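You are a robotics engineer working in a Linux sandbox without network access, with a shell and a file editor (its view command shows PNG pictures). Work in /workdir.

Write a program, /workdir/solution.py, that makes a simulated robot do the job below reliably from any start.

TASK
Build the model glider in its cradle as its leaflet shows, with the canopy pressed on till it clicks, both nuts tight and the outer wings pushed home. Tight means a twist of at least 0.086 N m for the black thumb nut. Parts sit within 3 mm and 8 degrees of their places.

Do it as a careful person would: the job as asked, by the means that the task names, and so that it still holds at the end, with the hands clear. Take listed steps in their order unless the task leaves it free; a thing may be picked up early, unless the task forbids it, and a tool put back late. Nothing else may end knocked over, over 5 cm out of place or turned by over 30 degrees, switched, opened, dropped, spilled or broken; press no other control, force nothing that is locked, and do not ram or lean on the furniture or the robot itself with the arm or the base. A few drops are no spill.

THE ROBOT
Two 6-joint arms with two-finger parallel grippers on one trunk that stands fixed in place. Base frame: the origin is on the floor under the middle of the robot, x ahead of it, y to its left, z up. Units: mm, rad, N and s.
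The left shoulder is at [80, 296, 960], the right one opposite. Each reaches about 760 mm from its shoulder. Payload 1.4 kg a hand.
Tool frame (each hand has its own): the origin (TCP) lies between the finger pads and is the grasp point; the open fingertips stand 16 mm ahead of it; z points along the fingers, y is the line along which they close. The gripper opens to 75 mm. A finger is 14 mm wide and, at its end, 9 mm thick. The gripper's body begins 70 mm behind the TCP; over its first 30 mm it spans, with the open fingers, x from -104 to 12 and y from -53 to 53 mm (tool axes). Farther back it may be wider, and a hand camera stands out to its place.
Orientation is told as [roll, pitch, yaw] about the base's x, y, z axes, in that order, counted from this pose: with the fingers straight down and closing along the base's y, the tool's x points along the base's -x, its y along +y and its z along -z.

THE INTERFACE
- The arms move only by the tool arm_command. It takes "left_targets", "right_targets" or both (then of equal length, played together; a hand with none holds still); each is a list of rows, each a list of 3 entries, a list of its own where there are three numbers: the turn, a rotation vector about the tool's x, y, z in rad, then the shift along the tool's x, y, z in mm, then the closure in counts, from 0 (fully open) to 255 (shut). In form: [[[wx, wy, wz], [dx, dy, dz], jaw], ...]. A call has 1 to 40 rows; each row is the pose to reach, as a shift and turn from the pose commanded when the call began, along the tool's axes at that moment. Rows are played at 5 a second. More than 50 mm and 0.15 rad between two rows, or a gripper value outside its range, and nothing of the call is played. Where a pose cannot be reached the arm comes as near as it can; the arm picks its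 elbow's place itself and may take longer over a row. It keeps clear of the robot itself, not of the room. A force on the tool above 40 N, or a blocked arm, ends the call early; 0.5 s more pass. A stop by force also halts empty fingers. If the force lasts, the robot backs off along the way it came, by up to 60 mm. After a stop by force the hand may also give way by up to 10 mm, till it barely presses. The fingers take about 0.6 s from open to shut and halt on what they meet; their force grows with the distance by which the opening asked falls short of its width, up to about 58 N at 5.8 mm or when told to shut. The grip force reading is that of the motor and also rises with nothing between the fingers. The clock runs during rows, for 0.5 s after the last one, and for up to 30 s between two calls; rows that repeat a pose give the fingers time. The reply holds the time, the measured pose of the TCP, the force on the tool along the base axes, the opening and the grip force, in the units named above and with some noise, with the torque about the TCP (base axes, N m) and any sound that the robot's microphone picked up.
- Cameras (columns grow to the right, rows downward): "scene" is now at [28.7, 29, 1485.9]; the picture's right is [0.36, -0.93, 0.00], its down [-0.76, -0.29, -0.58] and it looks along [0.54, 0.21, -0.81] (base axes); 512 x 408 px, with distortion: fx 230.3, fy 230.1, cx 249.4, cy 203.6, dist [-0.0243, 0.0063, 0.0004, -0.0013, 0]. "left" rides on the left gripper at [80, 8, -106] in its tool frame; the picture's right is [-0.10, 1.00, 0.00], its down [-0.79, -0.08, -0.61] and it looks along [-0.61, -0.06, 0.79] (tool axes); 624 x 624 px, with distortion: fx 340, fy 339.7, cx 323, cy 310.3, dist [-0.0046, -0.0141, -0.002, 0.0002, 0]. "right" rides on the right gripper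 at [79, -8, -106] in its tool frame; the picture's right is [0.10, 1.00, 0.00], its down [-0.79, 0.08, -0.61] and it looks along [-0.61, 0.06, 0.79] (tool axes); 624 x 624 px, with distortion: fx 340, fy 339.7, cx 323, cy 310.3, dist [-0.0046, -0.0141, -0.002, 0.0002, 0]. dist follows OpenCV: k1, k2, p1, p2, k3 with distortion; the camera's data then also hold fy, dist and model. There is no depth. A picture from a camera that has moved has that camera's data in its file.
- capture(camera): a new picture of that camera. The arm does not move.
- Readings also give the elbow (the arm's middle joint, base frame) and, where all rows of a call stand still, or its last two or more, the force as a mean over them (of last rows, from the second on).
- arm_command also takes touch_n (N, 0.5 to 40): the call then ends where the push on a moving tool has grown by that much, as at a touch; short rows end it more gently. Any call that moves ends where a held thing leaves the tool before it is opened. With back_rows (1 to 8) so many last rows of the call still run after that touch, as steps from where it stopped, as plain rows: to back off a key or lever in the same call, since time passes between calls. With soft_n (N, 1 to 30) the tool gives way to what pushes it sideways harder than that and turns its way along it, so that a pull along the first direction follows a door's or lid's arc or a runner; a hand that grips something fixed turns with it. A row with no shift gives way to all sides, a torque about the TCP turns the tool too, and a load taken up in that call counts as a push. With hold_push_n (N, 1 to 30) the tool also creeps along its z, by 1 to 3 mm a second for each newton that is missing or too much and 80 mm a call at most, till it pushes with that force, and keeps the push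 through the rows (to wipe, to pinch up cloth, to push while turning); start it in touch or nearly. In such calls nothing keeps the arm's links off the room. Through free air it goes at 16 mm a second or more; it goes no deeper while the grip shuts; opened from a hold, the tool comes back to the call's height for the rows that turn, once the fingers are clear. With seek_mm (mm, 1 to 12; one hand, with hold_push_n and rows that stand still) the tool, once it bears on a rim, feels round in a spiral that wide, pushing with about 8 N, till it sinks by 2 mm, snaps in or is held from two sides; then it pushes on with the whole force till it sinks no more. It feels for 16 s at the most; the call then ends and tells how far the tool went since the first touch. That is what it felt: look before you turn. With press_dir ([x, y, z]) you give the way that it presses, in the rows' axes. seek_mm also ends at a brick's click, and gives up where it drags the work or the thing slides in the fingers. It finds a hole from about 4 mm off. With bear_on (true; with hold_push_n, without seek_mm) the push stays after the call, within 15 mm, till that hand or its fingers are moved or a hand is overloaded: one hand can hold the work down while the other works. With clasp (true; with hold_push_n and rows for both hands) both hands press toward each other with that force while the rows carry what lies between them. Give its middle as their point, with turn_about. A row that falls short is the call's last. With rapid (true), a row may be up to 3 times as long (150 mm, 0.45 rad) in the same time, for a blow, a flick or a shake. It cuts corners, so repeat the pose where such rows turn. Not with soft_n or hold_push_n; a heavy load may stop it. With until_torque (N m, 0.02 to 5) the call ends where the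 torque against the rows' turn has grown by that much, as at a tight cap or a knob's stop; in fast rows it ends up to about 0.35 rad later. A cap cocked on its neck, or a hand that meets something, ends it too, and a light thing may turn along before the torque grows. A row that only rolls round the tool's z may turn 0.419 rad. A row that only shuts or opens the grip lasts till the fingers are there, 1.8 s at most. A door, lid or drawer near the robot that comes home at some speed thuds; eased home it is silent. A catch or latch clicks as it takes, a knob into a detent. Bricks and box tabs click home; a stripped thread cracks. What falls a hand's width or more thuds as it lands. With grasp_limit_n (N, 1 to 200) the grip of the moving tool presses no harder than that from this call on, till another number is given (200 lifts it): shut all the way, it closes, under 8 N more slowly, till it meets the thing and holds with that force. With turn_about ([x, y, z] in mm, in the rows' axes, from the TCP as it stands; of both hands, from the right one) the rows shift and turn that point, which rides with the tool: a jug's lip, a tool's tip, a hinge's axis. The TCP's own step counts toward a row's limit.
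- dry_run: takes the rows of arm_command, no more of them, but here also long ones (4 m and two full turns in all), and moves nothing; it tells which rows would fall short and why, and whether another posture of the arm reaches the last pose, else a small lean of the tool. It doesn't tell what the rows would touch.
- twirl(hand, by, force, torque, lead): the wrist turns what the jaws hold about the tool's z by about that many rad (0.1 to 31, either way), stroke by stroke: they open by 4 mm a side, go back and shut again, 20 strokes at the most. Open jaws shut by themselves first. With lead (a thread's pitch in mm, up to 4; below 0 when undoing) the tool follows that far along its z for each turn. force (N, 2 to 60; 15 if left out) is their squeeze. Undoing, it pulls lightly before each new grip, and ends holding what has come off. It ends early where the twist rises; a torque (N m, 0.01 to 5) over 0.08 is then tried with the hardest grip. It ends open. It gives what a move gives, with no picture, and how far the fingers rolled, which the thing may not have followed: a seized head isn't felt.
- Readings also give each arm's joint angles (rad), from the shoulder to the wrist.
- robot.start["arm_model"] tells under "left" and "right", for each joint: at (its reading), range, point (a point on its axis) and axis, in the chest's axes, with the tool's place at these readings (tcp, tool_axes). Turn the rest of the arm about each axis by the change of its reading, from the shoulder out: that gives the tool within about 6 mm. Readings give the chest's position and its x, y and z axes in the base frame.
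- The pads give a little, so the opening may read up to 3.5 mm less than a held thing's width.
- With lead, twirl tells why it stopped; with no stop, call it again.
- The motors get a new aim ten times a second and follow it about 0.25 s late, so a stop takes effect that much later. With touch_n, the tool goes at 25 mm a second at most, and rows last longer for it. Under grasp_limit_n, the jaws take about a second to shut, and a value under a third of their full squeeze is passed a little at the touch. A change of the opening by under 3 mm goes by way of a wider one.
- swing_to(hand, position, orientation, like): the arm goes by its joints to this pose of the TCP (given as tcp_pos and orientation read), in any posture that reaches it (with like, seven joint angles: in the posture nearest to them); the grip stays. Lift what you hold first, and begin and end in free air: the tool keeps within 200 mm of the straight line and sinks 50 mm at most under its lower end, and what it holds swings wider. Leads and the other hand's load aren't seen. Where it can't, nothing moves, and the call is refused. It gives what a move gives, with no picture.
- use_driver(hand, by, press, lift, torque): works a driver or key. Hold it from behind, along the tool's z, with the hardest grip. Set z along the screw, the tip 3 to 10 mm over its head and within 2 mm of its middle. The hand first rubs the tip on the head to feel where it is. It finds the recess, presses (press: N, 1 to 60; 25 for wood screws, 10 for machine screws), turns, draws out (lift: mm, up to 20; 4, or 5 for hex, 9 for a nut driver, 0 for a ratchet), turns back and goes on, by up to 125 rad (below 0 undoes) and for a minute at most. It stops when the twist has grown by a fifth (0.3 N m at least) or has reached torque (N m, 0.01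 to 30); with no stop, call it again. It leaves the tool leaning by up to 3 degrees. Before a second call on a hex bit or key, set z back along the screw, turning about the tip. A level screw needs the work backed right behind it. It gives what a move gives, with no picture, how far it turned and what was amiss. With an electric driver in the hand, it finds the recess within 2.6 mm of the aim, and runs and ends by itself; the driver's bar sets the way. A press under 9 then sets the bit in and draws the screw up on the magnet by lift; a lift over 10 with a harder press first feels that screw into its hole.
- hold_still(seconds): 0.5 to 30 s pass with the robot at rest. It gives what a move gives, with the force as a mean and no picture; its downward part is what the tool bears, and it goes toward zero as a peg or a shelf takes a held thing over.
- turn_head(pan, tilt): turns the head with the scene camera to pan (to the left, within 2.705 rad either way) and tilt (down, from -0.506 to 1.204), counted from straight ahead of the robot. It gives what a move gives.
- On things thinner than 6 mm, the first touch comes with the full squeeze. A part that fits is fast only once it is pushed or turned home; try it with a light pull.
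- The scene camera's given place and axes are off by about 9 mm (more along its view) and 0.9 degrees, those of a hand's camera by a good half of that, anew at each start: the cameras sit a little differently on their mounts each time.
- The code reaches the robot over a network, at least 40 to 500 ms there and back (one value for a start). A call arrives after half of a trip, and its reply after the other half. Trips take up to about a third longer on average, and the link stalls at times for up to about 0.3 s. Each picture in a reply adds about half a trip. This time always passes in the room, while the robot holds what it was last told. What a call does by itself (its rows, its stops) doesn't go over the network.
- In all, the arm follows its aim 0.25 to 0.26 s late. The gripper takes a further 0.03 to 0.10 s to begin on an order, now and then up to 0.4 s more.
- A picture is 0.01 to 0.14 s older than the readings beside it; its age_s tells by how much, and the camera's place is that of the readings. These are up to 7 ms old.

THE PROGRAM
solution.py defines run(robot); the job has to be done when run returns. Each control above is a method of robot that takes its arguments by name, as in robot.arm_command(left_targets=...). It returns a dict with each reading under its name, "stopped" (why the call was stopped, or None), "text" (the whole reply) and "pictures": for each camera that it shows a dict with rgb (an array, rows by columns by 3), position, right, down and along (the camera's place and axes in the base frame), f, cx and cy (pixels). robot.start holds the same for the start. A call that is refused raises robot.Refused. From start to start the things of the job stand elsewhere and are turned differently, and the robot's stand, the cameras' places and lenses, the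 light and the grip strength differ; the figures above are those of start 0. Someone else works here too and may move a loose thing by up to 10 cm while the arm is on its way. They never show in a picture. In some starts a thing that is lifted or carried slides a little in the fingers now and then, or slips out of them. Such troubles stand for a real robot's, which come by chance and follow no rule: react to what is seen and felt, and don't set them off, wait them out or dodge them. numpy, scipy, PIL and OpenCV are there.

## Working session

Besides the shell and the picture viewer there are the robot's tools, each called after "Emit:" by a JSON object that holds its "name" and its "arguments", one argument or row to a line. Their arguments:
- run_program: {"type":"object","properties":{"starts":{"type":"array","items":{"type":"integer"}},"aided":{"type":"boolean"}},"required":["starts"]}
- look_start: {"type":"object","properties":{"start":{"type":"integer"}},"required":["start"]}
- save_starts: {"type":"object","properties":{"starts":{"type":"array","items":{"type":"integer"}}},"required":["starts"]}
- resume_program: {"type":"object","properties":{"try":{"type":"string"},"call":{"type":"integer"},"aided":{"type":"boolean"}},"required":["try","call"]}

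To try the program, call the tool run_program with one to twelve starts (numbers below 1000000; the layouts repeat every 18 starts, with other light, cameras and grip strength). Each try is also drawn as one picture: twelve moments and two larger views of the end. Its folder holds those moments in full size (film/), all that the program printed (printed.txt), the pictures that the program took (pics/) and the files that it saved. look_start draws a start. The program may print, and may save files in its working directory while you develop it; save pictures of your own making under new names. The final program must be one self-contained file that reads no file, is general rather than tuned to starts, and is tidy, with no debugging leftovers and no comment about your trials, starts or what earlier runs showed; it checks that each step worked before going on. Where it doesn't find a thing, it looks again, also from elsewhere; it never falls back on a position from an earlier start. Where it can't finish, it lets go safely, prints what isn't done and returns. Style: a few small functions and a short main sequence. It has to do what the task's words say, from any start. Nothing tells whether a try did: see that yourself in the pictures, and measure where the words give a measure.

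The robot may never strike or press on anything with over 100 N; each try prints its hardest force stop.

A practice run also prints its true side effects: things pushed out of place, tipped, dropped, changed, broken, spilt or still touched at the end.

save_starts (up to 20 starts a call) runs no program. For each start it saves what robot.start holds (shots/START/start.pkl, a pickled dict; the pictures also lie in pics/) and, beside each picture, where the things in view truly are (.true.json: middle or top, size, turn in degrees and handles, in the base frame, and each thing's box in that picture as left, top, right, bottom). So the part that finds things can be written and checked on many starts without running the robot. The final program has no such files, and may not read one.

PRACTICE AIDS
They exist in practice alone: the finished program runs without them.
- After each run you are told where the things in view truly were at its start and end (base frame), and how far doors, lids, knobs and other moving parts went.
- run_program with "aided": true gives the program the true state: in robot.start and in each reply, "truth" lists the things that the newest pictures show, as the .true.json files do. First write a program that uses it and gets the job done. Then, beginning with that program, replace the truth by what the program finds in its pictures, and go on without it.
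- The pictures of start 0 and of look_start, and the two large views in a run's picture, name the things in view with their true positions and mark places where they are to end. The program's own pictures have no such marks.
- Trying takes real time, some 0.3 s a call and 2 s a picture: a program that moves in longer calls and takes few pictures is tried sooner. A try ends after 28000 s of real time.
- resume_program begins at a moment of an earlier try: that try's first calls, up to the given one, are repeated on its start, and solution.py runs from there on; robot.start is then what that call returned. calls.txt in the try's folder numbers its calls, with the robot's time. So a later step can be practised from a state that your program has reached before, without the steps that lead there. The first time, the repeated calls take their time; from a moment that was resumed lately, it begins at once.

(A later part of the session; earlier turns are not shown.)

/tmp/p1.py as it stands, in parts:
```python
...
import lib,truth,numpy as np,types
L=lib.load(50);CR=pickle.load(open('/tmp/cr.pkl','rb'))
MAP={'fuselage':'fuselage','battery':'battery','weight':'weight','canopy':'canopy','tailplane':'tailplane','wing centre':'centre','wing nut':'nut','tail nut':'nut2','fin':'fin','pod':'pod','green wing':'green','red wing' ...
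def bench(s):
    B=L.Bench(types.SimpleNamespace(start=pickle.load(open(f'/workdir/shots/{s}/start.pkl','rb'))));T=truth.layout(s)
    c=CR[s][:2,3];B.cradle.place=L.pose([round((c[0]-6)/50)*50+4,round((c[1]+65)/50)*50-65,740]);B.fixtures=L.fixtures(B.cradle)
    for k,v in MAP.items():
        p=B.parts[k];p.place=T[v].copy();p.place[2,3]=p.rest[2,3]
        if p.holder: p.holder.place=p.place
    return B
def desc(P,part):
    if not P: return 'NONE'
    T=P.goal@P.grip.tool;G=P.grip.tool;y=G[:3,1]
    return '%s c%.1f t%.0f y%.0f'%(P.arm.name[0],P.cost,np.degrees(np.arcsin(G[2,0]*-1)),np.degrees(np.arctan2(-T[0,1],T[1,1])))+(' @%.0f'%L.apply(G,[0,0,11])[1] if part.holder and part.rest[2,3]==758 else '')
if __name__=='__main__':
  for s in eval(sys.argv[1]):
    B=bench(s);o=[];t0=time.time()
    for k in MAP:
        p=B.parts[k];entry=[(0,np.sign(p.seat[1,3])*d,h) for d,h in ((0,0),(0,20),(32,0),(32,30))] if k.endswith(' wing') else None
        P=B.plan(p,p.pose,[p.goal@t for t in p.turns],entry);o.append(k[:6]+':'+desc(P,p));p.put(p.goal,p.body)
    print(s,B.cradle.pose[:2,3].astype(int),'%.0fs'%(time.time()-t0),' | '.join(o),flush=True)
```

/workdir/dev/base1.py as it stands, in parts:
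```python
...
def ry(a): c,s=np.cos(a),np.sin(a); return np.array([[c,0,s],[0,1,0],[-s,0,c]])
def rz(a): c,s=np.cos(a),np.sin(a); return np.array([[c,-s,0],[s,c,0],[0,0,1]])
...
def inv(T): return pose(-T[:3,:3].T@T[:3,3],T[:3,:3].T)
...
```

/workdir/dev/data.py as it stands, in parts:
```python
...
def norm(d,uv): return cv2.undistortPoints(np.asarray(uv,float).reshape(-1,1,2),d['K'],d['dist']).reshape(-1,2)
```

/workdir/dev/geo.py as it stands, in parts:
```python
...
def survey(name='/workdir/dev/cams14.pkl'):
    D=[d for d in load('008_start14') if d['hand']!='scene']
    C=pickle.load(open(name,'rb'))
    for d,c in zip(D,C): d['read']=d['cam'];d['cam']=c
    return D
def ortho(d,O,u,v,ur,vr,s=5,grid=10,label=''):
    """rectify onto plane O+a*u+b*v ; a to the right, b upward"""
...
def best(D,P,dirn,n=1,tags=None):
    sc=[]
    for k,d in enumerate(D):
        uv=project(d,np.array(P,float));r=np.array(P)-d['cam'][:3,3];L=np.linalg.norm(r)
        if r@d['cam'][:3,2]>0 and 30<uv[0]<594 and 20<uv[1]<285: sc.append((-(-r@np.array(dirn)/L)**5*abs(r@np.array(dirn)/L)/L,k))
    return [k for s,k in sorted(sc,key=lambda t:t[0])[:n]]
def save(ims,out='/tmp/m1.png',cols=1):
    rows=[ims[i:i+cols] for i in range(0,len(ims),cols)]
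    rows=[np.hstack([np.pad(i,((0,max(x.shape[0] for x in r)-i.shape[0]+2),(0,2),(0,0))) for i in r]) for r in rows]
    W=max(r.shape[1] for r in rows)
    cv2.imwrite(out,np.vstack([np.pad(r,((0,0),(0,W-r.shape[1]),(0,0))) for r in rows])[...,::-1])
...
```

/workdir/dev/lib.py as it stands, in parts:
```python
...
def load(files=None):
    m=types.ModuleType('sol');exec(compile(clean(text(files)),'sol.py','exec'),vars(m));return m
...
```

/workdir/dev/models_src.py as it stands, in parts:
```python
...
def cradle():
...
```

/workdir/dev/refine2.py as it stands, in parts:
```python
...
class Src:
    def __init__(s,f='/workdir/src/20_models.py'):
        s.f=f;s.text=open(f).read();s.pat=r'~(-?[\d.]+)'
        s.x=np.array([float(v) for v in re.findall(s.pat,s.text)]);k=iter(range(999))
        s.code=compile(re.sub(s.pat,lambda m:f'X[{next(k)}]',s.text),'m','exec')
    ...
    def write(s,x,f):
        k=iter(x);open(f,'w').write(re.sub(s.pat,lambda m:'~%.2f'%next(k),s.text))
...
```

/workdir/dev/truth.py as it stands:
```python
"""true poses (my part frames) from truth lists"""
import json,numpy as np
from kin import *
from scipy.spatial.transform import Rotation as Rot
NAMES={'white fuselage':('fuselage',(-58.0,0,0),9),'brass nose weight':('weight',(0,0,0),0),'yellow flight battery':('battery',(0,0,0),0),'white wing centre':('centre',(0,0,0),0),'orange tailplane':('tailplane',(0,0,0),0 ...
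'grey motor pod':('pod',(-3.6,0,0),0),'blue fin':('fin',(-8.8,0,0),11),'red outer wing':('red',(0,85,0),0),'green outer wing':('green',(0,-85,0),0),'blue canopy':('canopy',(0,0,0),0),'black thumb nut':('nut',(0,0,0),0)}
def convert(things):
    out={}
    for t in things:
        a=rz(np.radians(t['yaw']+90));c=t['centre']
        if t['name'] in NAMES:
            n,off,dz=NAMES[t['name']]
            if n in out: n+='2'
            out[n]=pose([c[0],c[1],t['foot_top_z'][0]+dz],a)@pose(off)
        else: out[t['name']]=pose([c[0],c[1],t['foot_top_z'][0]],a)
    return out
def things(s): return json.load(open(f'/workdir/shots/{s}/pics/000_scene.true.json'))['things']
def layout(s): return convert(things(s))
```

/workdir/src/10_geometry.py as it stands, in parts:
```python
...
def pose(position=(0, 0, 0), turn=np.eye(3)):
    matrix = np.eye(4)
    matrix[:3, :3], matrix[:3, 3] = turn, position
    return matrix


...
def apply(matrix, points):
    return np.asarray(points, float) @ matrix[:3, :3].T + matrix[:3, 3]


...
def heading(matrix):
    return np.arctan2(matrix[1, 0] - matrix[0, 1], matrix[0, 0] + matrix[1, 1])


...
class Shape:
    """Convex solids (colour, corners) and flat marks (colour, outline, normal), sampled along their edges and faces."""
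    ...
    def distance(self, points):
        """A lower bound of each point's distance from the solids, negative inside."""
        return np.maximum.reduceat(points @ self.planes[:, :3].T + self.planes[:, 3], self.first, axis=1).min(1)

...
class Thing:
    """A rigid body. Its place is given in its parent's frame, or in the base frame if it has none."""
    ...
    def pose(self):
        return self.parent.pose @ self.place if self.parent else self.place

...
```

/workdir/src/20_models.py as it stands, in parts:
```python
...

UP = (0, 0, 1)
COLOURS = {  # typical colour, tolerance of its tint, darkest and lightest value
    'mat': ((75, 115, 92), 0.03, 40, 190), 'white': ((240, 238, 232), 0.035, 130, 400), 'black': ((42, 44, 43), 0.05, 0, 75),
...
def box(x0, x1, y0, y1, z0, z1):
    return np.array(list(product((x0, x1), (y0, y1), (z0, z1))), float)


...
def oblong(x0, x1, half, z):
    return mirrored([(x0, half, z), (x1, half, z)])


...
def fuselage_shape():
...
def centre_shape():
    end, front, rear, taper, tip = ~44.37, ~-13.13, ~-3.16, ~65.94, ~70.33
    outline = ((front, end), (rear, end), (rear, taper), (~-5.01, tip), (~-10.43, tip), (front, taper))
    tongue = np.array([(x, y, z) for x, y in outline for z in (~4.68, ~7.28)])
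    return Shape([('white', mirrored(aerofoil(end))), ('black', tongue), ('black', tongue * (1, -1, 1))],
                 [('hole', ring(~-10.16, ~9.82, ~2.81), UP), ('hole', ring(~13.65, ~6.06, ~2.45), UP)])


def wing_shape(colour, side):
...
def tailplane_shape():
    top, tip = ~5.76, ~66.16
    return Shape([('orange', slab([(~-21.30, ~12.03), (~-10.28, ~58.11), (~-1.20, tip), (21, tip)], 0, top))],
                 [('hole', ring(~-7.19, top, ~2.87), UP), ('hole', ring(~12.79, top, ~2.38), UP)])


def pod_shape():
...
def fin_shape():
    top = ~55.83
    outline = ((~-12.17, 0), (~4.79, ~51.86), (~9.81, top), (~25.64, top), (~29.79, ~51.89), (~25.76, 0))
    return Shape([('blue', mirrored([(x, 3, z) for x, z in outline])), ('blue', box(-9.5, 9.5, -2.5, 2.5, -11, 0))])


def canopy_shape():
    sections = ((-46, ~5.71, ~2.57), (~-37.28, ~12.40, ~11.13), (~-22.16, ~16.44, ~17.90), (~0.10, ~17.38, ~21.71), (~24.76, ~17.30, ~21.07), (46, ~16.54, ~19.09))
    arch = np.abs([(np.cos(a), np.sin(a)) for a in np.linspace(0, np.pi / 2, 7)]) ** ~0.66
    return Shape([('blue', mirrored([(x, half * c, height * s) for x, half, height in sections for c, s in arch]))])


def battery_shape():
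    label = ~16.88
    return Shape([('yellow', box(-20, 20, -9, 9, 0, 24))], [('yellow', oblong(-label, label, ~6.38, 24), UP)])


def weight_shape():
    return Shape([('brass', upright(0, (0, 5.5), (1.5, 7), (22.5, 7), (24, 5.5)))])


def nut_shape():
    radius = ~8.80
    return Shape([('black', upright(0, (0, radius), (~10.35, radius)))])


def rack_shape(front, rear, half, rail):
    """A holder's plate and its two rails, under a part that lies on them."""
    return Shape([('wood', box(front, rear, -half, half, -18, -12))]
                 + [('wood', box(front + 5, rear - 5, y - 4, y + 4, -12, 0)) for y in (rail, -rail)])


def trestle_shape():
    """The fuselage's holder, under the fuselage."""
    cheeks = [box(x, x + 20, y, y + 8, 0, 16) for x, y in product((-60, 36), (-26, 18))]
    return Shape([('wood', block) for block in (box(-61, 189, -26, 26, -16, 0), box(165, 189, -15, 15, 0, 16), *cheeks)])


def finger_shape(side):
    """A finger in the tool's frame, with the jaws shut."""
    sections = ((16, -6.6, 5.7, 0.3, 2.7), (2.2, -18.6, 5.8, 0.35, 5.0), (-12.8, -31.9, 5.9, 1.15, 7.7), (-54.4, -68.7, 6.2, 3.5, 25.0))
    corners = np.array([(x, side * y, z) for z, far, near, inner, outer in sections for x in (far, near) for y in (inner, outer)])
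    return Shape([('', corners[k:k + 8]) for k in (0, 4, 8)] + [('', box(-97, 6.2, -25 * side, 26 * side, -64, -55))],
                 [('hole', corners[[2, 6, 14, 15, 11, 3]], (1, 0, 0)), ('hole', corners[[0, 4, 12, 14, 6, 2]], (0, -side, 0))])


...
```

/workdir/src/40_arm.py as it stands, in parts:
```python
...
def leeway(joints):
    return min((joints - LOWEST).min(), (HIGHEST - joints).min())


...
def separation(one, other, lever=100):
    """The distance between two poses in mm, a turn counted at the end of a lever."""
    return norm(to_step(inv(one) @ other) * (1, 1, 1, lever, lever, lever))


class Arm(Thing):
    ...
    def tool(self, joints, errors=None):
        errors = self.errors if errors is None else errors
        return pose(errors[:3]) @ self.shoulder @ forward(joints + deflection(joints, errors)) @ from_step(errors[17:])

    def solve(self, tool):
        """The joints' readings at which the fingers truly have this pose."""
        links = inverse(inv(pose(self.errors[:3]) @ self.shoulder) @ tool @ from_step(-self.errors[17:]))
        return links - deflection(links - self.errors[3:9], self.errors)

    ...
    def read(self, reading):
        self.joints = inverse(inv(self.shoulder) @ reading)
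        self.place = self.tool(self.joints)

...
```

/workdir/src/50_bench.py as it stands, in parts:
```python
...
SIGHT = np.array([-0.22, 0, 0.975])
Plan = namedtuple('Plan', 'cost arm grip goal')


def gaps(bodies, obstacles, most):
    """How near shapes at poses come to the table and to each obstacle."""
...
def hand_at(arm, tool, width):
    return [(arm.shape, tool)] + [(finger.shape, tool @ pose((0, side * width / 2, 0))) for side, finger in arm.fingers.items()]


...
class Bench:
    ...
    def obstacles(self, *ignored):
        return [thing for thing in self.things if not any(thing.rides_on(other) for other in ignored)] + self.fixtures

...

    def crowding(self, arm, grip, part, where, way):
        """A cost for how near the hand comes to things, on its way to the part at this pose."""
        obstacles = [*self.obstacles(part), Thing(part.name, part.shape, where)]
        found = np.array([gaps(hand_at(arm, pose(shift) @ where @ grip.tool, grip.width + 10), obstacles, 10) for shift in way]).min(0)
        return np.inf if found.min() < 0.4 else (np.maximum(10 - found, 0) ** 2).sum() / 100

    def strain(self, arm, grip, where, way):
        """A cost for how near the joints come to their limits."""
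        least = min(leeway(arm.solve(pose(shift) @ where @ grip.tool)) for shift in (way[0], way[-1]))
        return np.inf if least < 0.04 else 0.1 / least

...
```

```bash
cd /workdir; cat > /tmp/p2.py <<'E'
import sys; sys.path.insert(0,'/tmp')
from p1 import *
k=sys.argv[2]
for s in eval(sys.argv[1]):
    B=bench(s)
    for n in MAP:
        if n==k: break
        p=B.parts[n];p.put(p.goal,p.body)
    p=B.parts[k];lift=[(0,0,h) for h in (0,8,20,45)];print('--',s,p.pose[:3,3])
    for arm in B.arms:
      for g in p.grips:
        a,b=B.strain(arm,g,p.pose,lift),B.strain(arm,g,p.goal,lift)
        if a<np.inf and b<np.inf:
            o=''
            for w in (p.pose,p.goal):
                O=[*B.obstacles(p),L.Thing(k,p.shape,w)];G=np.array([L.gaps(L.hand_at(arm,L.pose(sh)@w@g.tool,g.width+10),O,10) for sh in lift]).min(0)
                o+=' | '+' '.join('%s %.1f'%(n,v) for n,v in zip(['table']+[t.name for t in O],G) if v<4)
            print(arm.name,'t%.0f z%.0f'%(np.degrees(np.arcsin(-g.tool[2,0])),g.tool[2,3]),o)
E
python3 /tmp/p2.py "(0,2,3,4,9,13,16)" fin
```

```text
-- 0 [631.49985273 193.7223924  760.        ]
left t45 z38  | fuselage -12.9 wing centre -13.8 tailplane -2.9 wing nut -5.5 | 
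left t50 z37  | cradle 3.6 fuselage -11.8 wing centre -13.7 tailplane -2.8 wing nut -6.2 | 
left t55 z36  | cradle -8.3 fuselage -14.4 wing centre -13.9 tailplane -2.8 wing nut -7.0 | fuselage 0.8 wing centre -1.7
left t60 z35  | cradle -9.5 fuselage -13.9 wing centre -13.9 tailplane -2.8 wing nut -7.1 | fuselage -12.3 wing centre -1.9
left t65 z34  | cradle -13.4 fuselage -14.3 wing centre -13.7 tailplane -2.9 wing nut -6.4 | fuselage -13.0 wing centre -3.0
left t70 z33  | table -8.7 cradle -13.9 fuselage -14.1 wing centre -13.9 tailplane -2.8 wing nut -8.0 | fuselage -13.8 wing centre -1.6
left t45 z51  | fuselage -2.8 wing centre -8.6 tailplane -2.9 wing nut -1.9 | 
left t50 z50  | fuselage -12.6 wing centre -13.6 tailplane -2.9 wing nut -2.7 | 
left t55 z49  | cradle 3.7 fuselage -11.2 wing centre -13.9 tailplane -2.8 wing nut -3.8 | 
left t60 z48  | cradle -9.9 fuselage -14.3 wing centre -14.0 tailplane -2.8 wing nut -4.2 | fuselage -0.9 wing centre 3.7
left t65 z47  | cradle -14.0 fuselage -13.7 wing centre -13.9 tailplane -2.9 wing nut -3.9 | fuselage -12.5 wing centre 2.9
left t70 z46  | cradle -13.9 fuselage -14.3 wing centre -13.9 tailplane -2.8 wing nut -1.8 | fuselage -11.9 wing centre 0.4
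-- 2 [598.21206009  -6.46055641 760.        ]
left t70 z33  | table -8.7 cradle -9.0 fuselage -8.7 wing centre -12.9 wing nut -6.1 | fuselage -13.8 wing centre -1.6
right t50 z37  | wing centre -8.9 | 
right t55 z36  | wing centre -13.1 | fuselage 0.8 wing centre -1.7
right t60 z35  | cradle 2.6 fuselage 0.3 wing centre -13.1 | fuselage -12.3 wing centre -1.9
right t65 z34  | cradle -2.8 fuselage -6.0 wing centre -13.1 wing nut 3.7 | fuselage -13.0 wing centre -3.0
right t70 z33  | table -8.7 cradle -9.0 fuselage -8.7 wing centre -12.9 wing nut -6.1 | fuselage -13.8 wing centre -1.6
right t50 z50  | wing centre -10.0 | 
right t55 z49  | wing centre -10.3 | 
right t60 z48  | cradle 3.3 wing centre -13.1 | fuselage -0.9 wing centre 3.7
right t65 z47  | cradle 3.0 wing centre -12.9 | fuselage -12.5 wing centre 2.9
right t70 z46  | cradle -4.1 fuselage 0.4 wing centre -12.9 | fuselage -11.9 wing centre 0.4
-- 3 [570.37897645 107.6        760.        ]
left t55 z36  | fuselage -14.2 wing centre -9.6 battery -14.0 canopy -13.7 wing nut -9.7 | fuselage 0.8 wing centre -1.7
left t60 z35  | cradle -9.5 fuselage -14.3 wing centre -12.8 battery -13.9 canopy -13.7 wing nut -11.1 | fuselage -12.3 wing centre -1.9
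left t65 z34  | cradle -13.3 fuselage -14.0 wing centre -13.7 battery -14.0 canopy -14.0 wing nut -11.4 | fuselage -13.0 wing centre -3.0
left t70 z33  | table -8.7 cradle -13.8 fuselage -14.2 wing centre -14.6 battery -13.8 canopy -14.0 wing nut -14.1 | fuselage -13.8 wing centre -1.6
left t55 z49  | fuselage -11.2 wing centre -6.8 battery -13.8 canopy -11.3 wing nut -7.4 | 
left t60 z48  | cradle 3.1 fuselage -13.5 wing centre -9.8 battery -13.7 canopy -13.9 wing nut -9.6 | fuselage -0.9 wing centre 3.7
left t65 z47  | cradle -10.6 fuselage -14.0 wing centre -13.3 battery -14.0 canopy -14.0 wing nut -11.0 | fuselage -12.5 wing centre 2.9
left t70 z46  | cradle -13.7 fuselage -13.9 wing centre -14.0 battery -13.0 canopy -13.9 wing nut -11.4 | fuselage -11.9 wing centre 0.4
right t65 z34  | cradle -13.3 fuselage -14.0 wing centre -13.7 battery -14.0 canopy -14.0 wing nut -11.4 | fuselage -13.0 wing centre -3.0
right t70 z33  | table -8.7 cradle -13.8 fuselage -14.2 wing centre -14.6 battery -13.8 canopy -14.0 wing nut -14.1 | fuselage -13.8 wing centre -1.6
right t65 z47  | cradle -10.6 fuselage -14.0 wing centre -13.3 battery -14.0 canopy -14.0 wing nut -11.0 | fuselage -12.5 wing centre 2.9
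right t70 z46  | cradle -13.7 fuselage -13.9 wing centre -14.0 battery -13.0 canopy -13.9 wing nut -11.4 | fuselage -11.9 wing centre 0.4
-- 4 [568.285641    91.77527671 760.        ]
left t45 z38  | fuselage -3.2 wing centre -13.9 tailplane -2.0 wing nut 3.9 | 
left t50 z37  | fuselage -7.0 wing centre -13.9 tailplane -1.4 wing nut 4.0 | 
left t55 z36  | fuselage -7.0 wing centre -14.0 canopy 2.7 tailplane -2.0 wing nut 4.0 | fuselage 0.8 wing centre -1.7
left t60 z35  | cradle -9.5 fuselage -7.2 wing centre -13.8 canopy 2.2 tailplane -2.5 wing nut 3.9 | fuselage -12.3 wing centre -1.9
left t65 z34  | cradle -11.1 fuselage -6.9 wing centre -13.8 canopy 3.5 tailplane -2.9 wing nut 4.0 | fuselage -13.0 wing centre -3.0
left t70 z33  | table -8.7 cradle -13.3 fuselage -7.6 wing centre -13.9 tailplane -2.6 wing nut -5.8 | fuselage -13.8 wing centre -1.6
left t45 z51  | fuselage -0.0 wing centre -10.2 tailplane -2.6 wing nut 3.9 | 
left t50 z50  | fuselage -2.7 wing centre -13.9 tailplane -2.7 wing nut 3.9 | 
left t55 z49  | fuselage -6.4 wing centre -14.0 tailplane -2.8 wing nut 3.9 | 
left t60 z48  | cradle 0.1 fuselage -6.5 wing centre -14.0 tailplane -2.8 wing nut 3.9 | fuselage -0.9 wing centre 3.7
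left t65 z47  | cradle -10.4 fuselage -6.6 wing centre -13.8 tailplane -2.9 wing nut 4.0 | fuselage -12.5 wing centre 2.9
left t70 z46  | cradle -10.6 fuselage -6.2 wing centre -14.0 tailplane -2.8 wing nut 4.0 | fuselage -11.9 wing centre 0.4
right t55 z36  | fuselage -7.0 wing centre -14.0 canopy 2.7 tailplane -2.0 wing nut 4.0 | fuselage 0.8 wing centre -1.7
right t60 z35  | cradle -9.5 fuselage -7.2 wing centre -13.8 canopy 2.2 tailplane -2.5 wing nut 3.9 | fuselage -12.3 wing centre -1.9
right t65 z34  | cradle -11.1 fuselage -6.9 wing centre -13.8 canopy 3.5 tailplane -2.9 wing nut 4.0 | fuselage -13.0 wing centre -3.0
right t70 z33  | table -8.7 cradle -13.3 fuselage -7.6 wing centre -13.9 tailplane -2.6 wing nut -5.8 | fuselage -13.8 wing centre -1.6
right t55 z49  | fuselage -6.4 wing centre -14.0 tailplane -2.8 wing nut 3.9 | 
right t60 z48  | cradle 0.1 fuselage -6.5 wing centre -14.0 tailplane -2.8 wing nut 3.9 | fuselage -0.9 wing centre 3.7
right t65 z47  | cradle -10.4 fuselage -6.6 wing centre -13.8 tailplane -2.9 wing nut 4.0 | fuselage -12.5 wing centre 2.9
right t70 z46  | cradle -10.6 fuselage -6.2 wing centre -14.0 tailplane -2.8 wing nut 4.0 | fuselage -11.9 wing centre 0.4
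-- 9 [562.24820732  53.91985048 760.        ]
left t50 z37  | wing centre -7.0 tailplane 3.0 | 
left t55 z36  | wing centre -7.8 tailplane 3.2 | fuselage 0.8 wing centre -1.7
left t60 z35  | wing centre -7.9 tailplane 3.4 | fuselage -12.3 wing centre -1.9
left t65 z34  | wing centre -7.9 tailplane 3.4 | fuselage -13.0 wing centre -3.0
left t70 z33  | table -8.7 wing centre -7.9 tailplane 3.7 pod 3.0 | fuselage -13.8 wing centre -1.6
left t50 z50  | wing centre -7.0 tailplane -1.0 | 
left t55 z49  | wing centre -7.3 tailplane -0.8 | 
left t60 z48  | wing centre -7.9 tailplane -0.5 | fuselage -0.9 wing centre 3.7
left t65 z47  | wing centre -7.9 tailplane -0.2 | fuselage -12.5 wing centre 2.9
left t70 z46  | wing centre -7.9 tailplane 0.2 | fuselage -11.9 wing centre 0.4
right t45 z38  | wing centre -5.7 tailplane 2.9 | 
right t50 z37  | wing centre -7.0 tailplane 3.0 | 
right t55 z36  | wing centre -7.8 tailplane 3.2 | fuselage 0.8 wing centre -1.7
right t60 z35  | wing centre -7.9 tailplane 3.4 | fuselage -12.3 wing centre -1.9
right t65 z34  | wing centre -7.9 tailplane 3.4 | fuselage -13.0 wing centre -3.0
right t70 z33  | table -8.7 wing centre -7.9 tailplane 3.7 pod 3.0 | fuselage -13.8 wing centre -1.6
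right t45 z51  | wing centre -7.5 tailplane -1.1 | 
right t50 z50  | wing centre -7.0 tailplane -1.0 | 
right t55 z49  | wing centre -7.3 tailplane -0.8 | 
right t60 z48  | wing centre -7.9 tailplane -0.5 | fuselage -0.9 wing centre 3.7
right t65 z47  | wing centre -7.9 tailplane -0.2 | fuselage -12.5 wing centre 2.9
right t70 z46  | wing centre -7.9 tailplane 0.2 | fuselage -11.9 wing centre 0.4
-- 13 [592.22143636  51.38614303 760.        ]
left t50 z37  | wing centre -12.3 tailplane -2.8 pod -8.8 | 
left t55 z36  | wing centre -10.3 tailplane -2.8 pod -13.7 | fuselage 0.8 wing centre -1.7
left t60 z35  | wing centre -12.3 tailplane -2.8 pod -13.4 | fuselage -12.3 wing centre -1.9 pod 3.8
left t65 z34  | cradle -2.8 wing centre -8.4 tailplane -2.9 pod -13.9 | fuselage -13.0 wing centre -3.0
left t70 z33  | table -8.7 cradle -4.0 fuselage 0.2 wing centre -8.3 tailplane -2.9 pod -14.0 | fuselage -13.8 wing centre -1.6 pod 3.4
left t50 z50  | wing centre -12.0 tailplane -2.9 pod 2.2 | 
left t55 z49  | wing centre -12.0 tailplane -2.8 pod -9.3 | 
left t60 z48  | wing centre -10.0 tailplane -2.8 pod -14.0 | fuselage -0.9 wing centre 3.7
left t65 z47  | wing centre -11.8 tailplane -2.9 pod -13.7 | fuselage -12.5 wing centre 2.9
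left t70 z46  | cradle -3.8 wing centre -8.5 tailplane -2.8 pod -14.0 | fuselage -11.9 wing centre 0.4
right t45 z38  | wing centre -12.0 tailplane -2.9 pod 2.5 | 
right t50 z37  | wing centre -12.3 tailplane -2.8 pod -8.8 | 
right t55 z36  | wing centre -10.3 tailplane -2.8 pod -13.7 | fuselage 0.8 wing centre -1.7
right t60 z35  | wing centre -12.3 tailplane -2.8 pod -13.4 | fuselage -12.3 wing centre -1.9 pod 3.8
right t65 z34  | cradle -2.8 wing centre -8.4 tailplane -2.9 pod -13.9 | fuselage -13.0 wing centre -3.0
right t70 z33  | table -8.7 cradle -4.0 fuselage 0.2 wing centre -8.3 tailplane -2.9 pod -14.0 | fuselage -13.8 wing centre -1.6 pod 3.4
right t45 z51  | wing centre -7.1 tailplane -2.9 | 
right t50 z50  | wing centre -12.0 tailplane -2.9 pod 2.2 | 
right t55 z49  | wing centre -12.0 tailplane -2.8 pod -9.3 | 
right t60 z48  | wing centre -10.0 tailplane -2.8 pod -14.0 | fuselage -0.9 wing centre 3.7
right t65 z47  | wing centre -11.8 tailplane -2.9 pod -13.7 | fuselage -12.5 wing centre 2.9
right t70 z46  | cradle -3.8 wing centre -8.5 tailplane -2.8 pod -14.0 | fuselage -11.9 wing centre 0.4
-- 16 [507.20536072  38.69288443 760.        ]
left t40 z38  | wing centre -9.2 tailplane 2.2 | 
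left t45 z38  | wing centre -12.9 tailplane 3.0 | 
left t50 z37  | wing centre -13.0 tailplane 3.2 | 
left t55 z36  | wing centre -13.5 tailplane 3.3 | fuselage 0.8 wing centre -1.7
left t60 z35  | cradle 0.6 fuselage 0.3 wing centre -14.0 tailplane 3.3 | fuselage -12.3 wing centre -1.9
left t65 z34  | cradle -2.8 fuselage -4.3 wing centre -14.0 tailplane 3.4 | fuselage -13.0 wing centre -3.0
left t70 z33  | table -8.7 cradle -11.2 fuselage -9.3 wing centre -14.0 wing nut -6.0 | fuselage -13.8 wing centre -1.6
left t40 z51  | wing centre 0.7 tailplane -0.7 | 
left t45 z51  | wing centre -9.5 tailplane -0.6 | 
left t50 z50  | wing centre -12.8 tailplane -0.5 | 
left t55 z49  | wing centre -13.8 tailplane -0.3 | 
left t60 z48  | cradle 3.2 wing centre -13.9 tailplane -0.1 | fuselage -0.9 wing centre 3.7
left t65 z47  | cradle 0.8 wing centre -13.8 tailplane 0.2 | fuselage -12.5 wing centre 2.9
left t70 z46  | cradle -4.1 fuselage 0.6 wing centre -14.0 tailplane 0.6 | fuselage -11.9 wing centre 0.4
right t35 z39  | wing centre -0.3 tailplane 0.7 | 
right t40 z38  | wing centre -9.2 tailplane 2.2 | 
right t45 z38  | wing centre -12.9 tailplane 3.0 | 
right t50 z37  | wing centre -13.0 tailplane 3.2 | 
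right t55 z36  | wing centre -13.5 tailplane 3.3 | fuselage 0.8 wing centre -1.7
right t60 z35  | cradle 0.6 fuselage 0.3 wing centre -14.0 tailplane 3.3 | fuselage -12.3 wing centre -1.9
right t65 z34  | cradle -2.8 fuselage -4.3 wing centre -14.0 tailplane 3.4 | fuselage -13.0 wing centre -3.0
right t70 z33  | table -8.7 cradle -11.2 fuselage -9.3 wing centre -14.0 wing nut -6.0 | fuselage -13.8 wing centre -1.6
right t35 z52  | tailplane -0.7 | 
right t40 z51  | wing centre 0.7 tailplane -0.7 | 
right t45 z51  | wing centre -9.5 tailplane -0.6 | 
right t50 z50  | wing centre -12.8 tailplane -0.5 | 
right t55 z49  | wing centre -13.8 tailplane -0.3 | 
right t60 z48  | cradle 3.2 wing centre -13.9 tailplane -0.1 | fuselage -0.9 wing centre 3.7
right t65 z47  | cradle 0.8 wing centre -13.8 tailplane 0.2 | fuselage -12.5 wing centre 2.9
right t70 z46  | cradle -4.1 fuselage 0.6 wing centre -14.0 tailplane 0.6 | fuselage -11.9 wing centre 0.4
```

```bash
cd /workdir
cat dev/geo.py | sed -n 1,40p
```

```text
import sys; sys.path.insert(0,'/workdir/dev')
from data import *
np.set_printoptions(precision=2,suppress=True,linewidth=170)
def survey(name='/workdir/dev/cams14.pkl'):
    D=[d for d in load('008_start14') if d['hand']!='scene']
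    C=pickle.load(open(name,'rb'))
    for d,c in zip(D,C): d['read']=d['cam'];d['cam']=c
    return D
def ortho(d,O,u,v,ur,vr,s=5,grid=10,label=''):
    """rectify onto plane O+a*u+b*v ; a to the right, b upward"""
    A,B=np.meshgrid(np.arange(ur[0],ur[1],1/s),np.arange(vr[1],vr[0],-1/s))
    uv=project(d,np.array(O)+A[...,None]*np.array(u)+B[...,None]*np.array(v)).astype('f4')
    im=cv2.remap(img(d),uv[...,0],uv[...,1],cv2.INTER_CUBIC)
    if grid:
      for a in range(int(np.ceil(ur[0]/grid))*grid,int(ur[1]),grid):
        x=int(round((a-ur[0])*s))
        for b in range(int(np.ceil(vr[0]/grid))*grid,int(vr[1]),grid):
            cv2.drawMarker(im,(x,int(round((vr[1]-b)*s))),(255,0,255),cv2.MARKER_CROSS,4)
        if (a//grid)%2==0: cv2.putText(im,str(a),(x-10,im.shape[0]-4),0,0.38,(0,255,255))
      for b in range(int(np.ceil(vr[0]/grid))*grid,int(vr[1]),grid): cv2.putText(im,str(b),(0,int((vr[1]-b)*s)+4),0,0.38,(0,255,255))
    cv2.putText(im,label,(30,12),0,0.45,(255,255,0))
    return im
def best(D,P,dirn,n=1,tags=None):
    sc=[]
    for k,d in enumerate(D):
        uv=project(d,np.array(P,float));r=np.array(P)-d['cam'][:3,3];L=np.linalg.norm(r)
        if r@d['cam'][:3,2]>0 and 30<uv[0]<594 and 20<uv[1]<285: sc.append((-(-r@np.array(dirn)/L)**5*abs(r@np.array(dirn)/L)/L,k))
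    return [k for s,k in sorted(sc,key=lambda t:t[0])[:n]]
def save(ims,out='/tmp/m1.png',cols=1):
    rows=[ims[i:i+cols] for i in range(0,len(ims),cols)]
    rows=[np.hstack([np.pad(i,((0,max(x.shape[0] for x in r)-i.shape[0]+2),(0,2),(0,0))) for i in r]) for r in rows]
    W=max(r.shape[1] for r in rows)
    cv2.imwrite(out,np.vstack([np.pad(r,((0,0),(0,W-r.shape[1]),(0,0))) for r in rows])[...,::-1])
def tri(D,obs):
    H=np.zeros((3,3));g=np.zeros(3)
    for k,uv in obs:
        d=D[k];r=d['cam'][:3,:3]@np.r_[norm(d,uv)[0],1];r/=np.linalg.norm(r);A=np.eye(3)-np.outer(r,r);H+=A;g+=A@d['cam'][:3,3]
    return np.linalg.solve(H,g)
```

```bash
cd /workdir; cat > /tmp/g1.py <<'E'
import sys; sys.path.insert(0,'/workdir/dev')
from geo import *
D=survey();T=pickle.load(open('/workdir/dev/poses14.pkl','rb'))
A=T['fin'];ims=[]
for k in best(D,(A@[0,70,0,1])[:3],[0,0,1],2): ims.append(ortho(D[k],A[:3,3],A[:3,1],-A[:3,0],(-30,110),(-35,35),5,label=str(k)))
A=T['fuselage']
for dirn in ([0,1,.5],[-.5,1,.6]):
  k=best(D,(A@[60,0,0,1])[:3],A[:3,:3]@(np.array(dirn)/np.linalg.norm(dirn)),1)[0]; ims.append(ortho(D[k],(A@[0,26,0,1])[:3],-A[:3,0],A[:3,2],(-220,100),(-25,55),2.2,label=str(k)))
save(ims,cols=2)
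E
python3 /tmp/g1.py
```

```text
(no output)
```

View /tmp/m1.png

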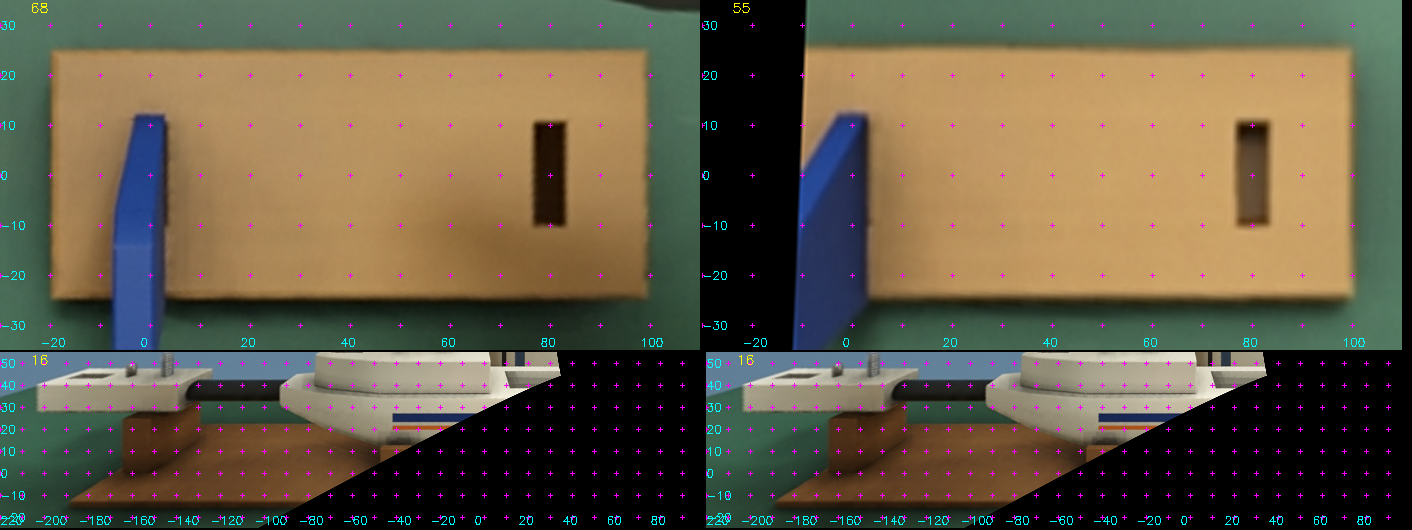

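```bash
cd /workdir; cat > src/45_parts.py <<'E'
# ---------------------------------------------------------------- the parts, how to hold them and where they go

Grip = namedtuple('Grip', 'tool width cost')
ACROSS, ALONG, AROUND = np.radians([0, 180]), np.radians([90, 270]), np.radians(np.arange(0, 360, 15))
LIFT = [(0, 0, height) for height in (0, 8, 20, 45)]


def grips(shape, spots, yaws, leans):
    """Poses of the tool in a part's frame, at all tilts about the line of closing. A spot gives
    the pads' x and y, the height of the fingertips, and a cost. A lean slants the line of closing."""
    found = []
    for (x, y, floor, cost), yaw, lean, tilt in product(spots, yaws, np.radians(leans), np.radians(np.arange(-45, 66, 5))):
        height = floor + 5 * np.cos(tilt) + 6 * abs(np.sin(tilt))
        tool = pose((x, y, height), ry(-lean) @ rz(yaw) @ ry(-tilt) @ DOWN) @ pose((0, 0, -11))
        side, across, depth = apply(inv(tool), shape.probes).T
        held = across[(abs(side) < 6) & (depth < 16) & (depth > -15)]
        found.append(Grip(tool @ pose((0, (held.min() + held.max()) / 2, 0)), np.ptp(held), cost + tilt ** 2 + 2 * lean + 10 * lean ** 2))
    return found


class Part(Thing):
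    """A part of the glider. Its seat is its place on the body that takes it, which it reaches by the way of its entry.
    Turned about the vertical by any of its turns, it looks the same. It rests on its holder, if it has one, at that height."""

    def __init__(self, name, shape, body, seat, spots, yaws=ACROSS, leans=(0,), turns=(0,), holder=None, height=0, entry=LIFT):
        super().__init__(name, shape)
        self.grips, self.turns = grips(shape, spots, yaws, leans), [pose(turn=rz(turn)) for turn in turns]
        self.body, self.seat, self.entry = body, pose(seat), entry
        self.holder, self.rest = holder and Thing(name + "'s holder", holder), pose((0, 0, TABLE + height))

    @property
    def goal(self):
        return (self.body.goal if self.body.parent is None and isinstance(self.body, Part) else self.body.pose) @ self.seat


def glider_parts(cradle):
    """The parts in the order of the leaflet."""
    def by_chord(rear):
        return dict(spots=[(rear, y, -3, abs(y) / 100) for y in (0, 15, -15, 20, -20, 40, -40, 46, -46)], yaws=ALONG, leans=(0, 10, 17, 24, 30), height=18)

    fuselage = Part('fuselage', fuselage_shape(), cradle, (4.6, 0, 29.8), [(20, 0, 13, 0), (-5, 0, 13, 0.5), (-25, 0, 13, 1)], holder=trestle_shape(), height=16)
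    centre = Part('wing centre', centre_shape(), fuselage, (29.5, 0, 45.7), holder=rack_shape(-41, 130, 50, 30), **by_chord(28))
    parts = [fuselage,
             Part('battery', battery_shape(), fuselage, (-34.65, 0, 14.5), [(0, 0, 16.5, 0)], turns=ACROSS),
             Part('weight', weight_shape(), fuselage, (-68.6, 0, 14.5), [(0, 0, 16.5, 0)], AROUND, turns=AROUND),
             Part('canopy', canopy_shape(), fuselage, (-50.2, 0, 29.8), [(8, 0, 2.5, 0)]),
             Part('tailplane', tailplane_shape(), fuselage, (182.25, 0, 31.5), holder=rack_shape(-128, 43, 50, 30), **by_chord(21)),
             centre,
             Part('wing nut', nut_shape(), fuselage, (19.3, 0, 55.7), [(0, 0, 2.5, 0)], AROUND, turns=AROUND),
             Part('tail nut', nut_shape(), fuselage, (175.05, 0, 37.3), [(0, 0, 2.5, 0)], AROUND, turns=AROUND),
             Part('fin', fin_shape(), fuselage, (216.9, 0, 31.5), [(8, 0, 22, 0), (13, 0, 35, 0.2)], holder=stand_shape(), height=20),
             Part('pod', pod_shape(), fuselage, (74.1, 0, 33.7), [(-1, 0, 42, 0)])]
    for colour, side in (('green', 1), ('red', -1)):
        holder = Shape([('wood', box(-30, 30, side * y0, side * y1, -18, top)) for y0, y1, top in ((13, 133, -12), (19, 27, 0), (119, 127, 0))])
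        parts.append(Part(colour + ' wing', wing_shape(colour, side), centre, (0, side * 44.4, 0), [(28, side * y, -4, 0) for y in (50, 70, 90)], ALONG,
                          holder=holder, height=18, entry=[(0, side * out, up) for out, up in ((0, 0), (0, 20), (32, 0), (32, 30))]))
    return {part.name: part for part in parts}


def fixtures(cradle):
    """What the hands keep clear of besides the parts: the leaflet, the other kits on the table, and the robot's trunk."""
    blocks = {'leaflet': apply(pose((227, 0, 0), ry(0.64)), box(0, 60, -135, 255, 0, 340)), 'other kits': box(-130, 300, 480, 800, 0, 55)}
    found = [Thing(name, Shape([('white', block)]), cradle.pose) for name, block in blocks.items()]
    return [*found, Thing('trunk', Shape([('black', box(-200, 115, -380, 380, 600, 1060))]), pose())]
E
python3 - <<'E'
t=open('/workdir/src/20_models.py').read()
t=t.replace('''def finger_shape''','''def stand_shape():
    """The fin's holder with its spare slot, under the fin."""
    return Shape([('wood', box(-25, 25, -20, 100, -20, 0))], [('hole', oblong(-10.5, 10.5, 3.5, 0) + SPARE_SLOT, UP)])


def finger_shape''').replace("UP = (0, 0, 1)\n","UP, SPARE_SLOT = (0, 0, 1), (0, 80, 0)\n")
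open('/workdir/src/20_models.py','w').write(t)
t=open('/workdir/src/50_bench.py').read()
t=t[:t.index("    def crowding(")].rstrip()+'\n'
t=t.replace("Plan = namedtuple('Plan', 'cost arm grip goal')\n","")
open('/workdir/src/50_bench.py','w').write(t)
E
cat > src/55_plan.py <<'E'
# ---------------------------------------------------------------- choosing arm and grip

Plan = namedtuple('Plan', 'cost arm grip goal')
ROOM = 10  # by this much the jaws stand wider than what they are to take


def strain(arm, tool, way):
    """A cost for how near the joints come to their limits."""
    least = min(leeway(arm.solve(pose(shift) @ tool)) for shift in (way[0], way[-1]))
    return np.inf if least < 0.04 else 0.1 / least


def crowding(arm, tool, width, way, obstacles):
    """A cost for how near the hand comes to things on its way."""
    nearest = 10
    for shift in way:
        nearest = np.minimum(nearest, gaps(hand_at(arm, pose(shift) @ tool, width + ROOM), obstacles, 10))
        if nearest.min() < 0.8:
            return np.inf
    return ((10 - nearest) ** 2).sum() / 100


def best_plan(arms, part, start, goal, entry, obstacles):
    """The best arm and grip with which the part can be taken at the start and brought to the goal, or None."""
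    def costs(judge):
        known = {}

        def cost(arm, grip, where, way):
            tool = where @ grip.tool
            key = arm.name, (tool.round(1) + 0).tobytes()
            if key not in known:
                known[key] = judge(arm, tool, grip.width, way, where)
            return known[key]
        return cost, known

    reach, _ = costs(lambda arm, tool, width, way, where: strain(arm, tool, way))
    room, tried = costs(lambda arm, tool, width, way, where: crowding(arm, tool, width, way, [*obstacles, Thing(part.name, part.shape, where)]))
    options, best = [], Plan(np.inf, None, None, None)
    for arm, grip in product(arms, part.grips):
        cost = grip.cost + reach(arm, grip, start, LIFT)
        if cost < np.inf:
            options += [Plan(cost + reach(arm, grip, goal @ turn, entry), arm, grip, goal @ turn) for turn in part.turns]
    for cost, arm, grip, end in sorted(options, key=lambda option: option.cost):
        if cost >= best.cost or (best.arm and len(tried) > 120):
            break
        cost += room(arm, grip, start, LIFT)
        if cost < best.cost and cost + room(arm, grip, end, entry) < best.cost:
            best = Plan(cost + room(arm, grip, end, entry), arm, grip, end)
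    return best if best.arm else None


def when_due(bench, part):
    """The obstacles as they will stand when it is the part's turn."""
    parts = list(bench.parts.values())
    earlier = [other for other in parts[:parts.index(part)] if other.parent is None]
    return bench.obstacles(part, *earlier) + [Thing(other.name, other.shape, other.goal) for other in earlier]


def stopovers(bench, part):
    """Poses at which the part can be set down, to be taken anew."""
    if part.name == 'fin':
        return [part.holder.pose @ pose(SPARE_SLOT)]
    others, spots = bench.obstacles(part) + when_due(bench, part), []
    for x, y in product(range(-60, 141, 20), range(-260, 381, 20)):
        spot = pose(apply(bench.cradle.pose, (x, y, 0)))
        room = min(other.shape.distance(apply(inv(other.pose), spot[None, :3, 3] + (0, 0, 10)))[0] for other in others)
        if abs(y) > 100 and room > part.shape.radius + 12:
            spots.append((abs(spot[0, 3] - 400) + abs(spot[1, 3] - 200) / 2 - 3 * min(room, 80), spot))
    chosen = []
    for _, spot in sorted(spots, key=lambda item: item[0]):
        if len(chosen) < 3 and all(separation(spot, other) > 70 for other in chosen):
            chosen.append(spot)
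    return [spot @ pose(turn=rz(yaw)) for spot, yaw in product(chosen, np.radians([0, 45, -45, 90, -90]))] if part.holder is None else []


def plan_stopover(bench, part):
    """If the part cannot go to its seat well from where it is: a plan that takes it to a better place."""
    later = when_due(bench, part)
    direct = best_plan(bench.arms, part, part.pose, part.goal, part.entry, later)
    best, least = None, direct.cost - 1.5 if direct else np.inf
    for stopover in stopovers(bench, part) if least > 2 else []:
        first = best_plan(bench.arms, part, part.pose, stopover, LIFT, bench.obstacles(part))
        second = first and first.cost < least and best_plan(bench.arms, part, stopover, part.goal, part.entry, later)
        if second and max(first.cost, second.cost) < least:
            best, least = first, max(first.cost, second.cost)
    return best
E
python3 - <<'E'
t=open('/tmp/p1.py').read()
t=t.replace("lib.load(50)","lib.load(55)")
t=t[:t.index("def desc")]+'''def desc(P,part):
    if not P: return 'NONE'
    T=P.goal@P.grip.tool;G=P.grip.tool;lean=np.arcsin(abs(G[2,1]))
    return '%s%.1f t%.0f'%(P.arm.name[0],P.cost,np.degrees(np.arcsin(-G[2,0]/np.cos(lean))))+(' @%.0f l%.0f'%(L.apply(G,[0,0,11])[1],np.degrees(lean)) if part.name in('tailplane','wing centre') else '')
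if __name__=='__main__':
  for s in eval(sys.argv[1]):
    B=bench(s);o=[];t0=time.time()
    for k,p in B.parts.items():
        P=L.plan_stopover(B,p)
        if P: o.append('*%s>(%d,%d,%d) %s'%(k[:6],*P.goal[:2,3],np.degrees(L.heading(P.goal)),desc(P,p)));p.place=P.goal
    t1=time.time()
    for k,p in B.parts.items():
        P=L.best_plan(B.arms,p,p.pose,p.goal,p.entry,B.obstacles(p))
        if not P or P.cost>2.8 or k in('tailplane',): o.append(k[:6]+':'+desc(P,p))
        p.put(p.goal,p.body)
    print(s,'%.0f+%.0fs'%(t1-t0,time.time()-t1),' | '.join(o),flush=True)
'''
open('/tmp/p1.py','w').write(t)
E
export OMP_NUM_THREADS=1 OPENBLAS_NUM_THREADS=1; (python3 /tmp/p1.py "range(0,18,2)" > /tmp/o1 2>&1 &  python3 /tmp/p1.py "range(1,18,2)" > /tmp/o2 2>&1; wait); sort -n /tmp/o1 /tmp/o2
```

```text
Still running in the background as job /tmp/bash_jobs.1000/d74a4c03aa22 (pid 2603).
```

```bash
sort -n /tmp/o1 /tmp/o2
```

```text
0 37+38s *fin>(610,270,14) l1.2 t35 | *pod>(474,355,90) l0.9 t5 | tailpl:NONE
1 41+33s *canopy>(454,385,-90) l1.9 t5 | *fin>(613,230,8) l1.2 t35 | *pod>(474,245,-90) l0.9 t10 | tailpl:NONE
2 41+35s *fin>(594,73,3) l1.4 t45 | tailpl:NONE | tail n:l3.2 t50
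3 33+31s *fin>(530,176,29) l1.1 t30 | tailpl:NONE
4 178+36s *fin>(557,170,8) l1.0 t30 | *pod>(464,375,90) l0.9 t5 | canopy:l3.5 t-5 | tailpl:r4.4 t45 @-46 l10 | tail n:r3.8 t40
5 37+37s *canopy>(504,445,-90) l2.0 t20 | *fin>(564,236,-2) l0.9 t25 | tailpl:l4.5 t35 @-46 l10
6 44+33s *canopy>(544,475,-90) l2.2 t30 | *pod>(404,255,-90) l0.8 t5 | tailpl:NONE
7 40+33s *fin>(526,191,26) l1.0 t25 | *pod>(394,415,90) l1.0 t-0 | tailpl:NONE
8 36+35s tailpl:NONE | tail n:l3.4 t45
9 33+36s *fin>(570,133,-6) l1.0 t30 | tailpl:r4.2 t40 @-46 l10
11 42+24s *fin>(561,135,10) l1.1 t35 | *pod>(424,125,0) l0.8 t20 | tailpl:r4.2 t40 @-46 l10 | fin:l2.8 t50
13 38+32s *fin>(586,131,4) l1.2 t35 | *pod>(424,105,-45) l1.0 t20 | tailpl:NONE | fin:l3.0 t50
15 45+42s *canopy>(394,365,-90) l1.9 t5 | tailpl:r2.5 t-15 @-46 l0 | tail n:l3.4 t45
```

```bash
kill -- -$(cat /tmp/bash_jobs.1000/d74a4c03aa22/pid); cd /workdir; cat > /tmp/p2.py <<'E'
import sys; sys.path.insert(0,'/tmp')
from p1 import *
k=sys.argv[2]
for s in eval(sys.argv[1]):
    B=bench(s);p=B.parts[k];O=L.when_due(B,p);print('--',s,p.pose[:3,3].round(),round(np.degrees(L.heading(p.pose))));R=[]
    for arm in B.arms:
      for g in p.grips:
        a,b=L.strain(arm,p.pose@g.tool,L.LIFT),L.strain(arm,p.goal@g.tool,L.LIFT)
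        if a<np.inf and b<np.inf:
            o='';m=9
            for w in (p.pose,p.goal):
                O2=[*O,L.Thing(k,p.shape,w)];G=L.gaps(L.hand_at(arm,w@g.tool,g.width+10),O2,10);m=min(m,G.min())
                o+=' | '+' '.join('%s %.1f'%(n,v) for n,v in zip(['table']+[t.name for t in O2],G) if v<3)
            R.append((-m,desc(L.Plan(a+b,arm,g,p.goal),p),o))
    for r in sorted(R)[:int(sys.argv[3])]: print(*r[1:])
E
export OMP_NUM_THREADS=1 OPENBLAS_NUM_THREADS=1; python3 /tmp/p2.py "(0,3,8,13,2)" tailplane 4
```

```text
-- 0 [607. -18. 758.] -3
l0.9 t30 @46 l17  | tailplane's holder -1.6 wing centre's holder -1.6 tailplane 2.8 | tailplane 2.8
l1.5 t25 @46 l17  | tailplane's holder -1.7 wing centre's holder -1.3 tailplane 2.6 | tailplane 2.6
l0.7 t35 @46 l17  | fin 2.0 tailplane's holder -2.2 wing centre's holder -1.6 tailplane 2.9 | tailplane 2.9
l0.4 t25 @46 l24  | table -0.8 tailplane's holder -2.3 wing centre's holder -2.3 tailplane 2.8 | tailplane 2.8
-- 3 [ 597. -149.  758.] -27
r0.4 t45 @-46 l24  | table -0.6 fuselage's holder 0.7 tailplane's holder -2.3 wing centre's holder -2.5 tailplane 2.7 | tailplane 2.7
r0.5 t40 @-46 l24  | table -0.6 tailplane's holder -2.6 wing centre's holder -2.6 tailplane 2.8 | tailplane 2.8
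r0.4 t45 @-40 l24  | table -1.0 fuselage's holder 0.6 tailplane's holder -2.9 wing centre's holder -2.9 tailplane 2.6 | tailplane 2.6
r0.9 t35 @-46 l24  | table -0.6 tailplane's holder -3.0 wing centre's holder -3.0 tailplane 2.7 | tailplane 2.7
-- 8 [564. -73. 758.] 14
l0.4 t25 @46 l24  | table -0.8 tailplane's holder -2.3 wing centre's holder -2.3 tailplane 2.8 | tailplane 2.8
l0.4 t30 @46 l24  | table -0.8 tailplane's holder -2.5 wing centre's holder -2.5 tailplane 2.4 | tailplane 2.4
r0.7 t-30 @-46 l24  | table -1.0 fuselage's holder -0.2 tailplane's holder -2.8 wing centre's holder -2.8 | 
r0.7 t-25 @-46 l24  | table -1.0 tailplane's holder -2.9 wing centre's holder -2.9 | 
-- 13 [ 556. -159.  758.] 31
r0.8 t-10 @-46 l17  | table 2.9 tailplane's holder -1.4 wing centre's holder -1.2 | 
r2.5 t20 @-46 l17  | tailplane's holder -1.5 wing centre's holder -1.5 tailplane 2.7 | tailplane 2.7
r0.9 t-15 @-46 l17  | table 2.9 tailplane's holder -1.7 wing centre's holder -1.0 | 
r1.5 t15 @-46 l17  | tailplane's holder -1.7 wing centre's holder -1.4 tailplane 2.6 | tailplane 2.6
-- 2 [ 571. -220.  758.] 3
r1.1 t-25 @-46 l17  | table 2.8 tailplane's holder -1.3 wing centre's holder -1.3 | 
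r1.8 t-20 @-46 l17  | table 2.8 tailplane's holder -1.5 wing centre's holder -1.5 | 
r0.7 t5 @-40 l24  | table -1.6 tailplane's holder -2.2 wing centre's holder -2.2 | 
r0.5 t25 @-46 l24  | table -0.6 tailplane's holder -2.3 wing centre's holder -2.3 tailplane 2.0 | tailplane 2.0
```

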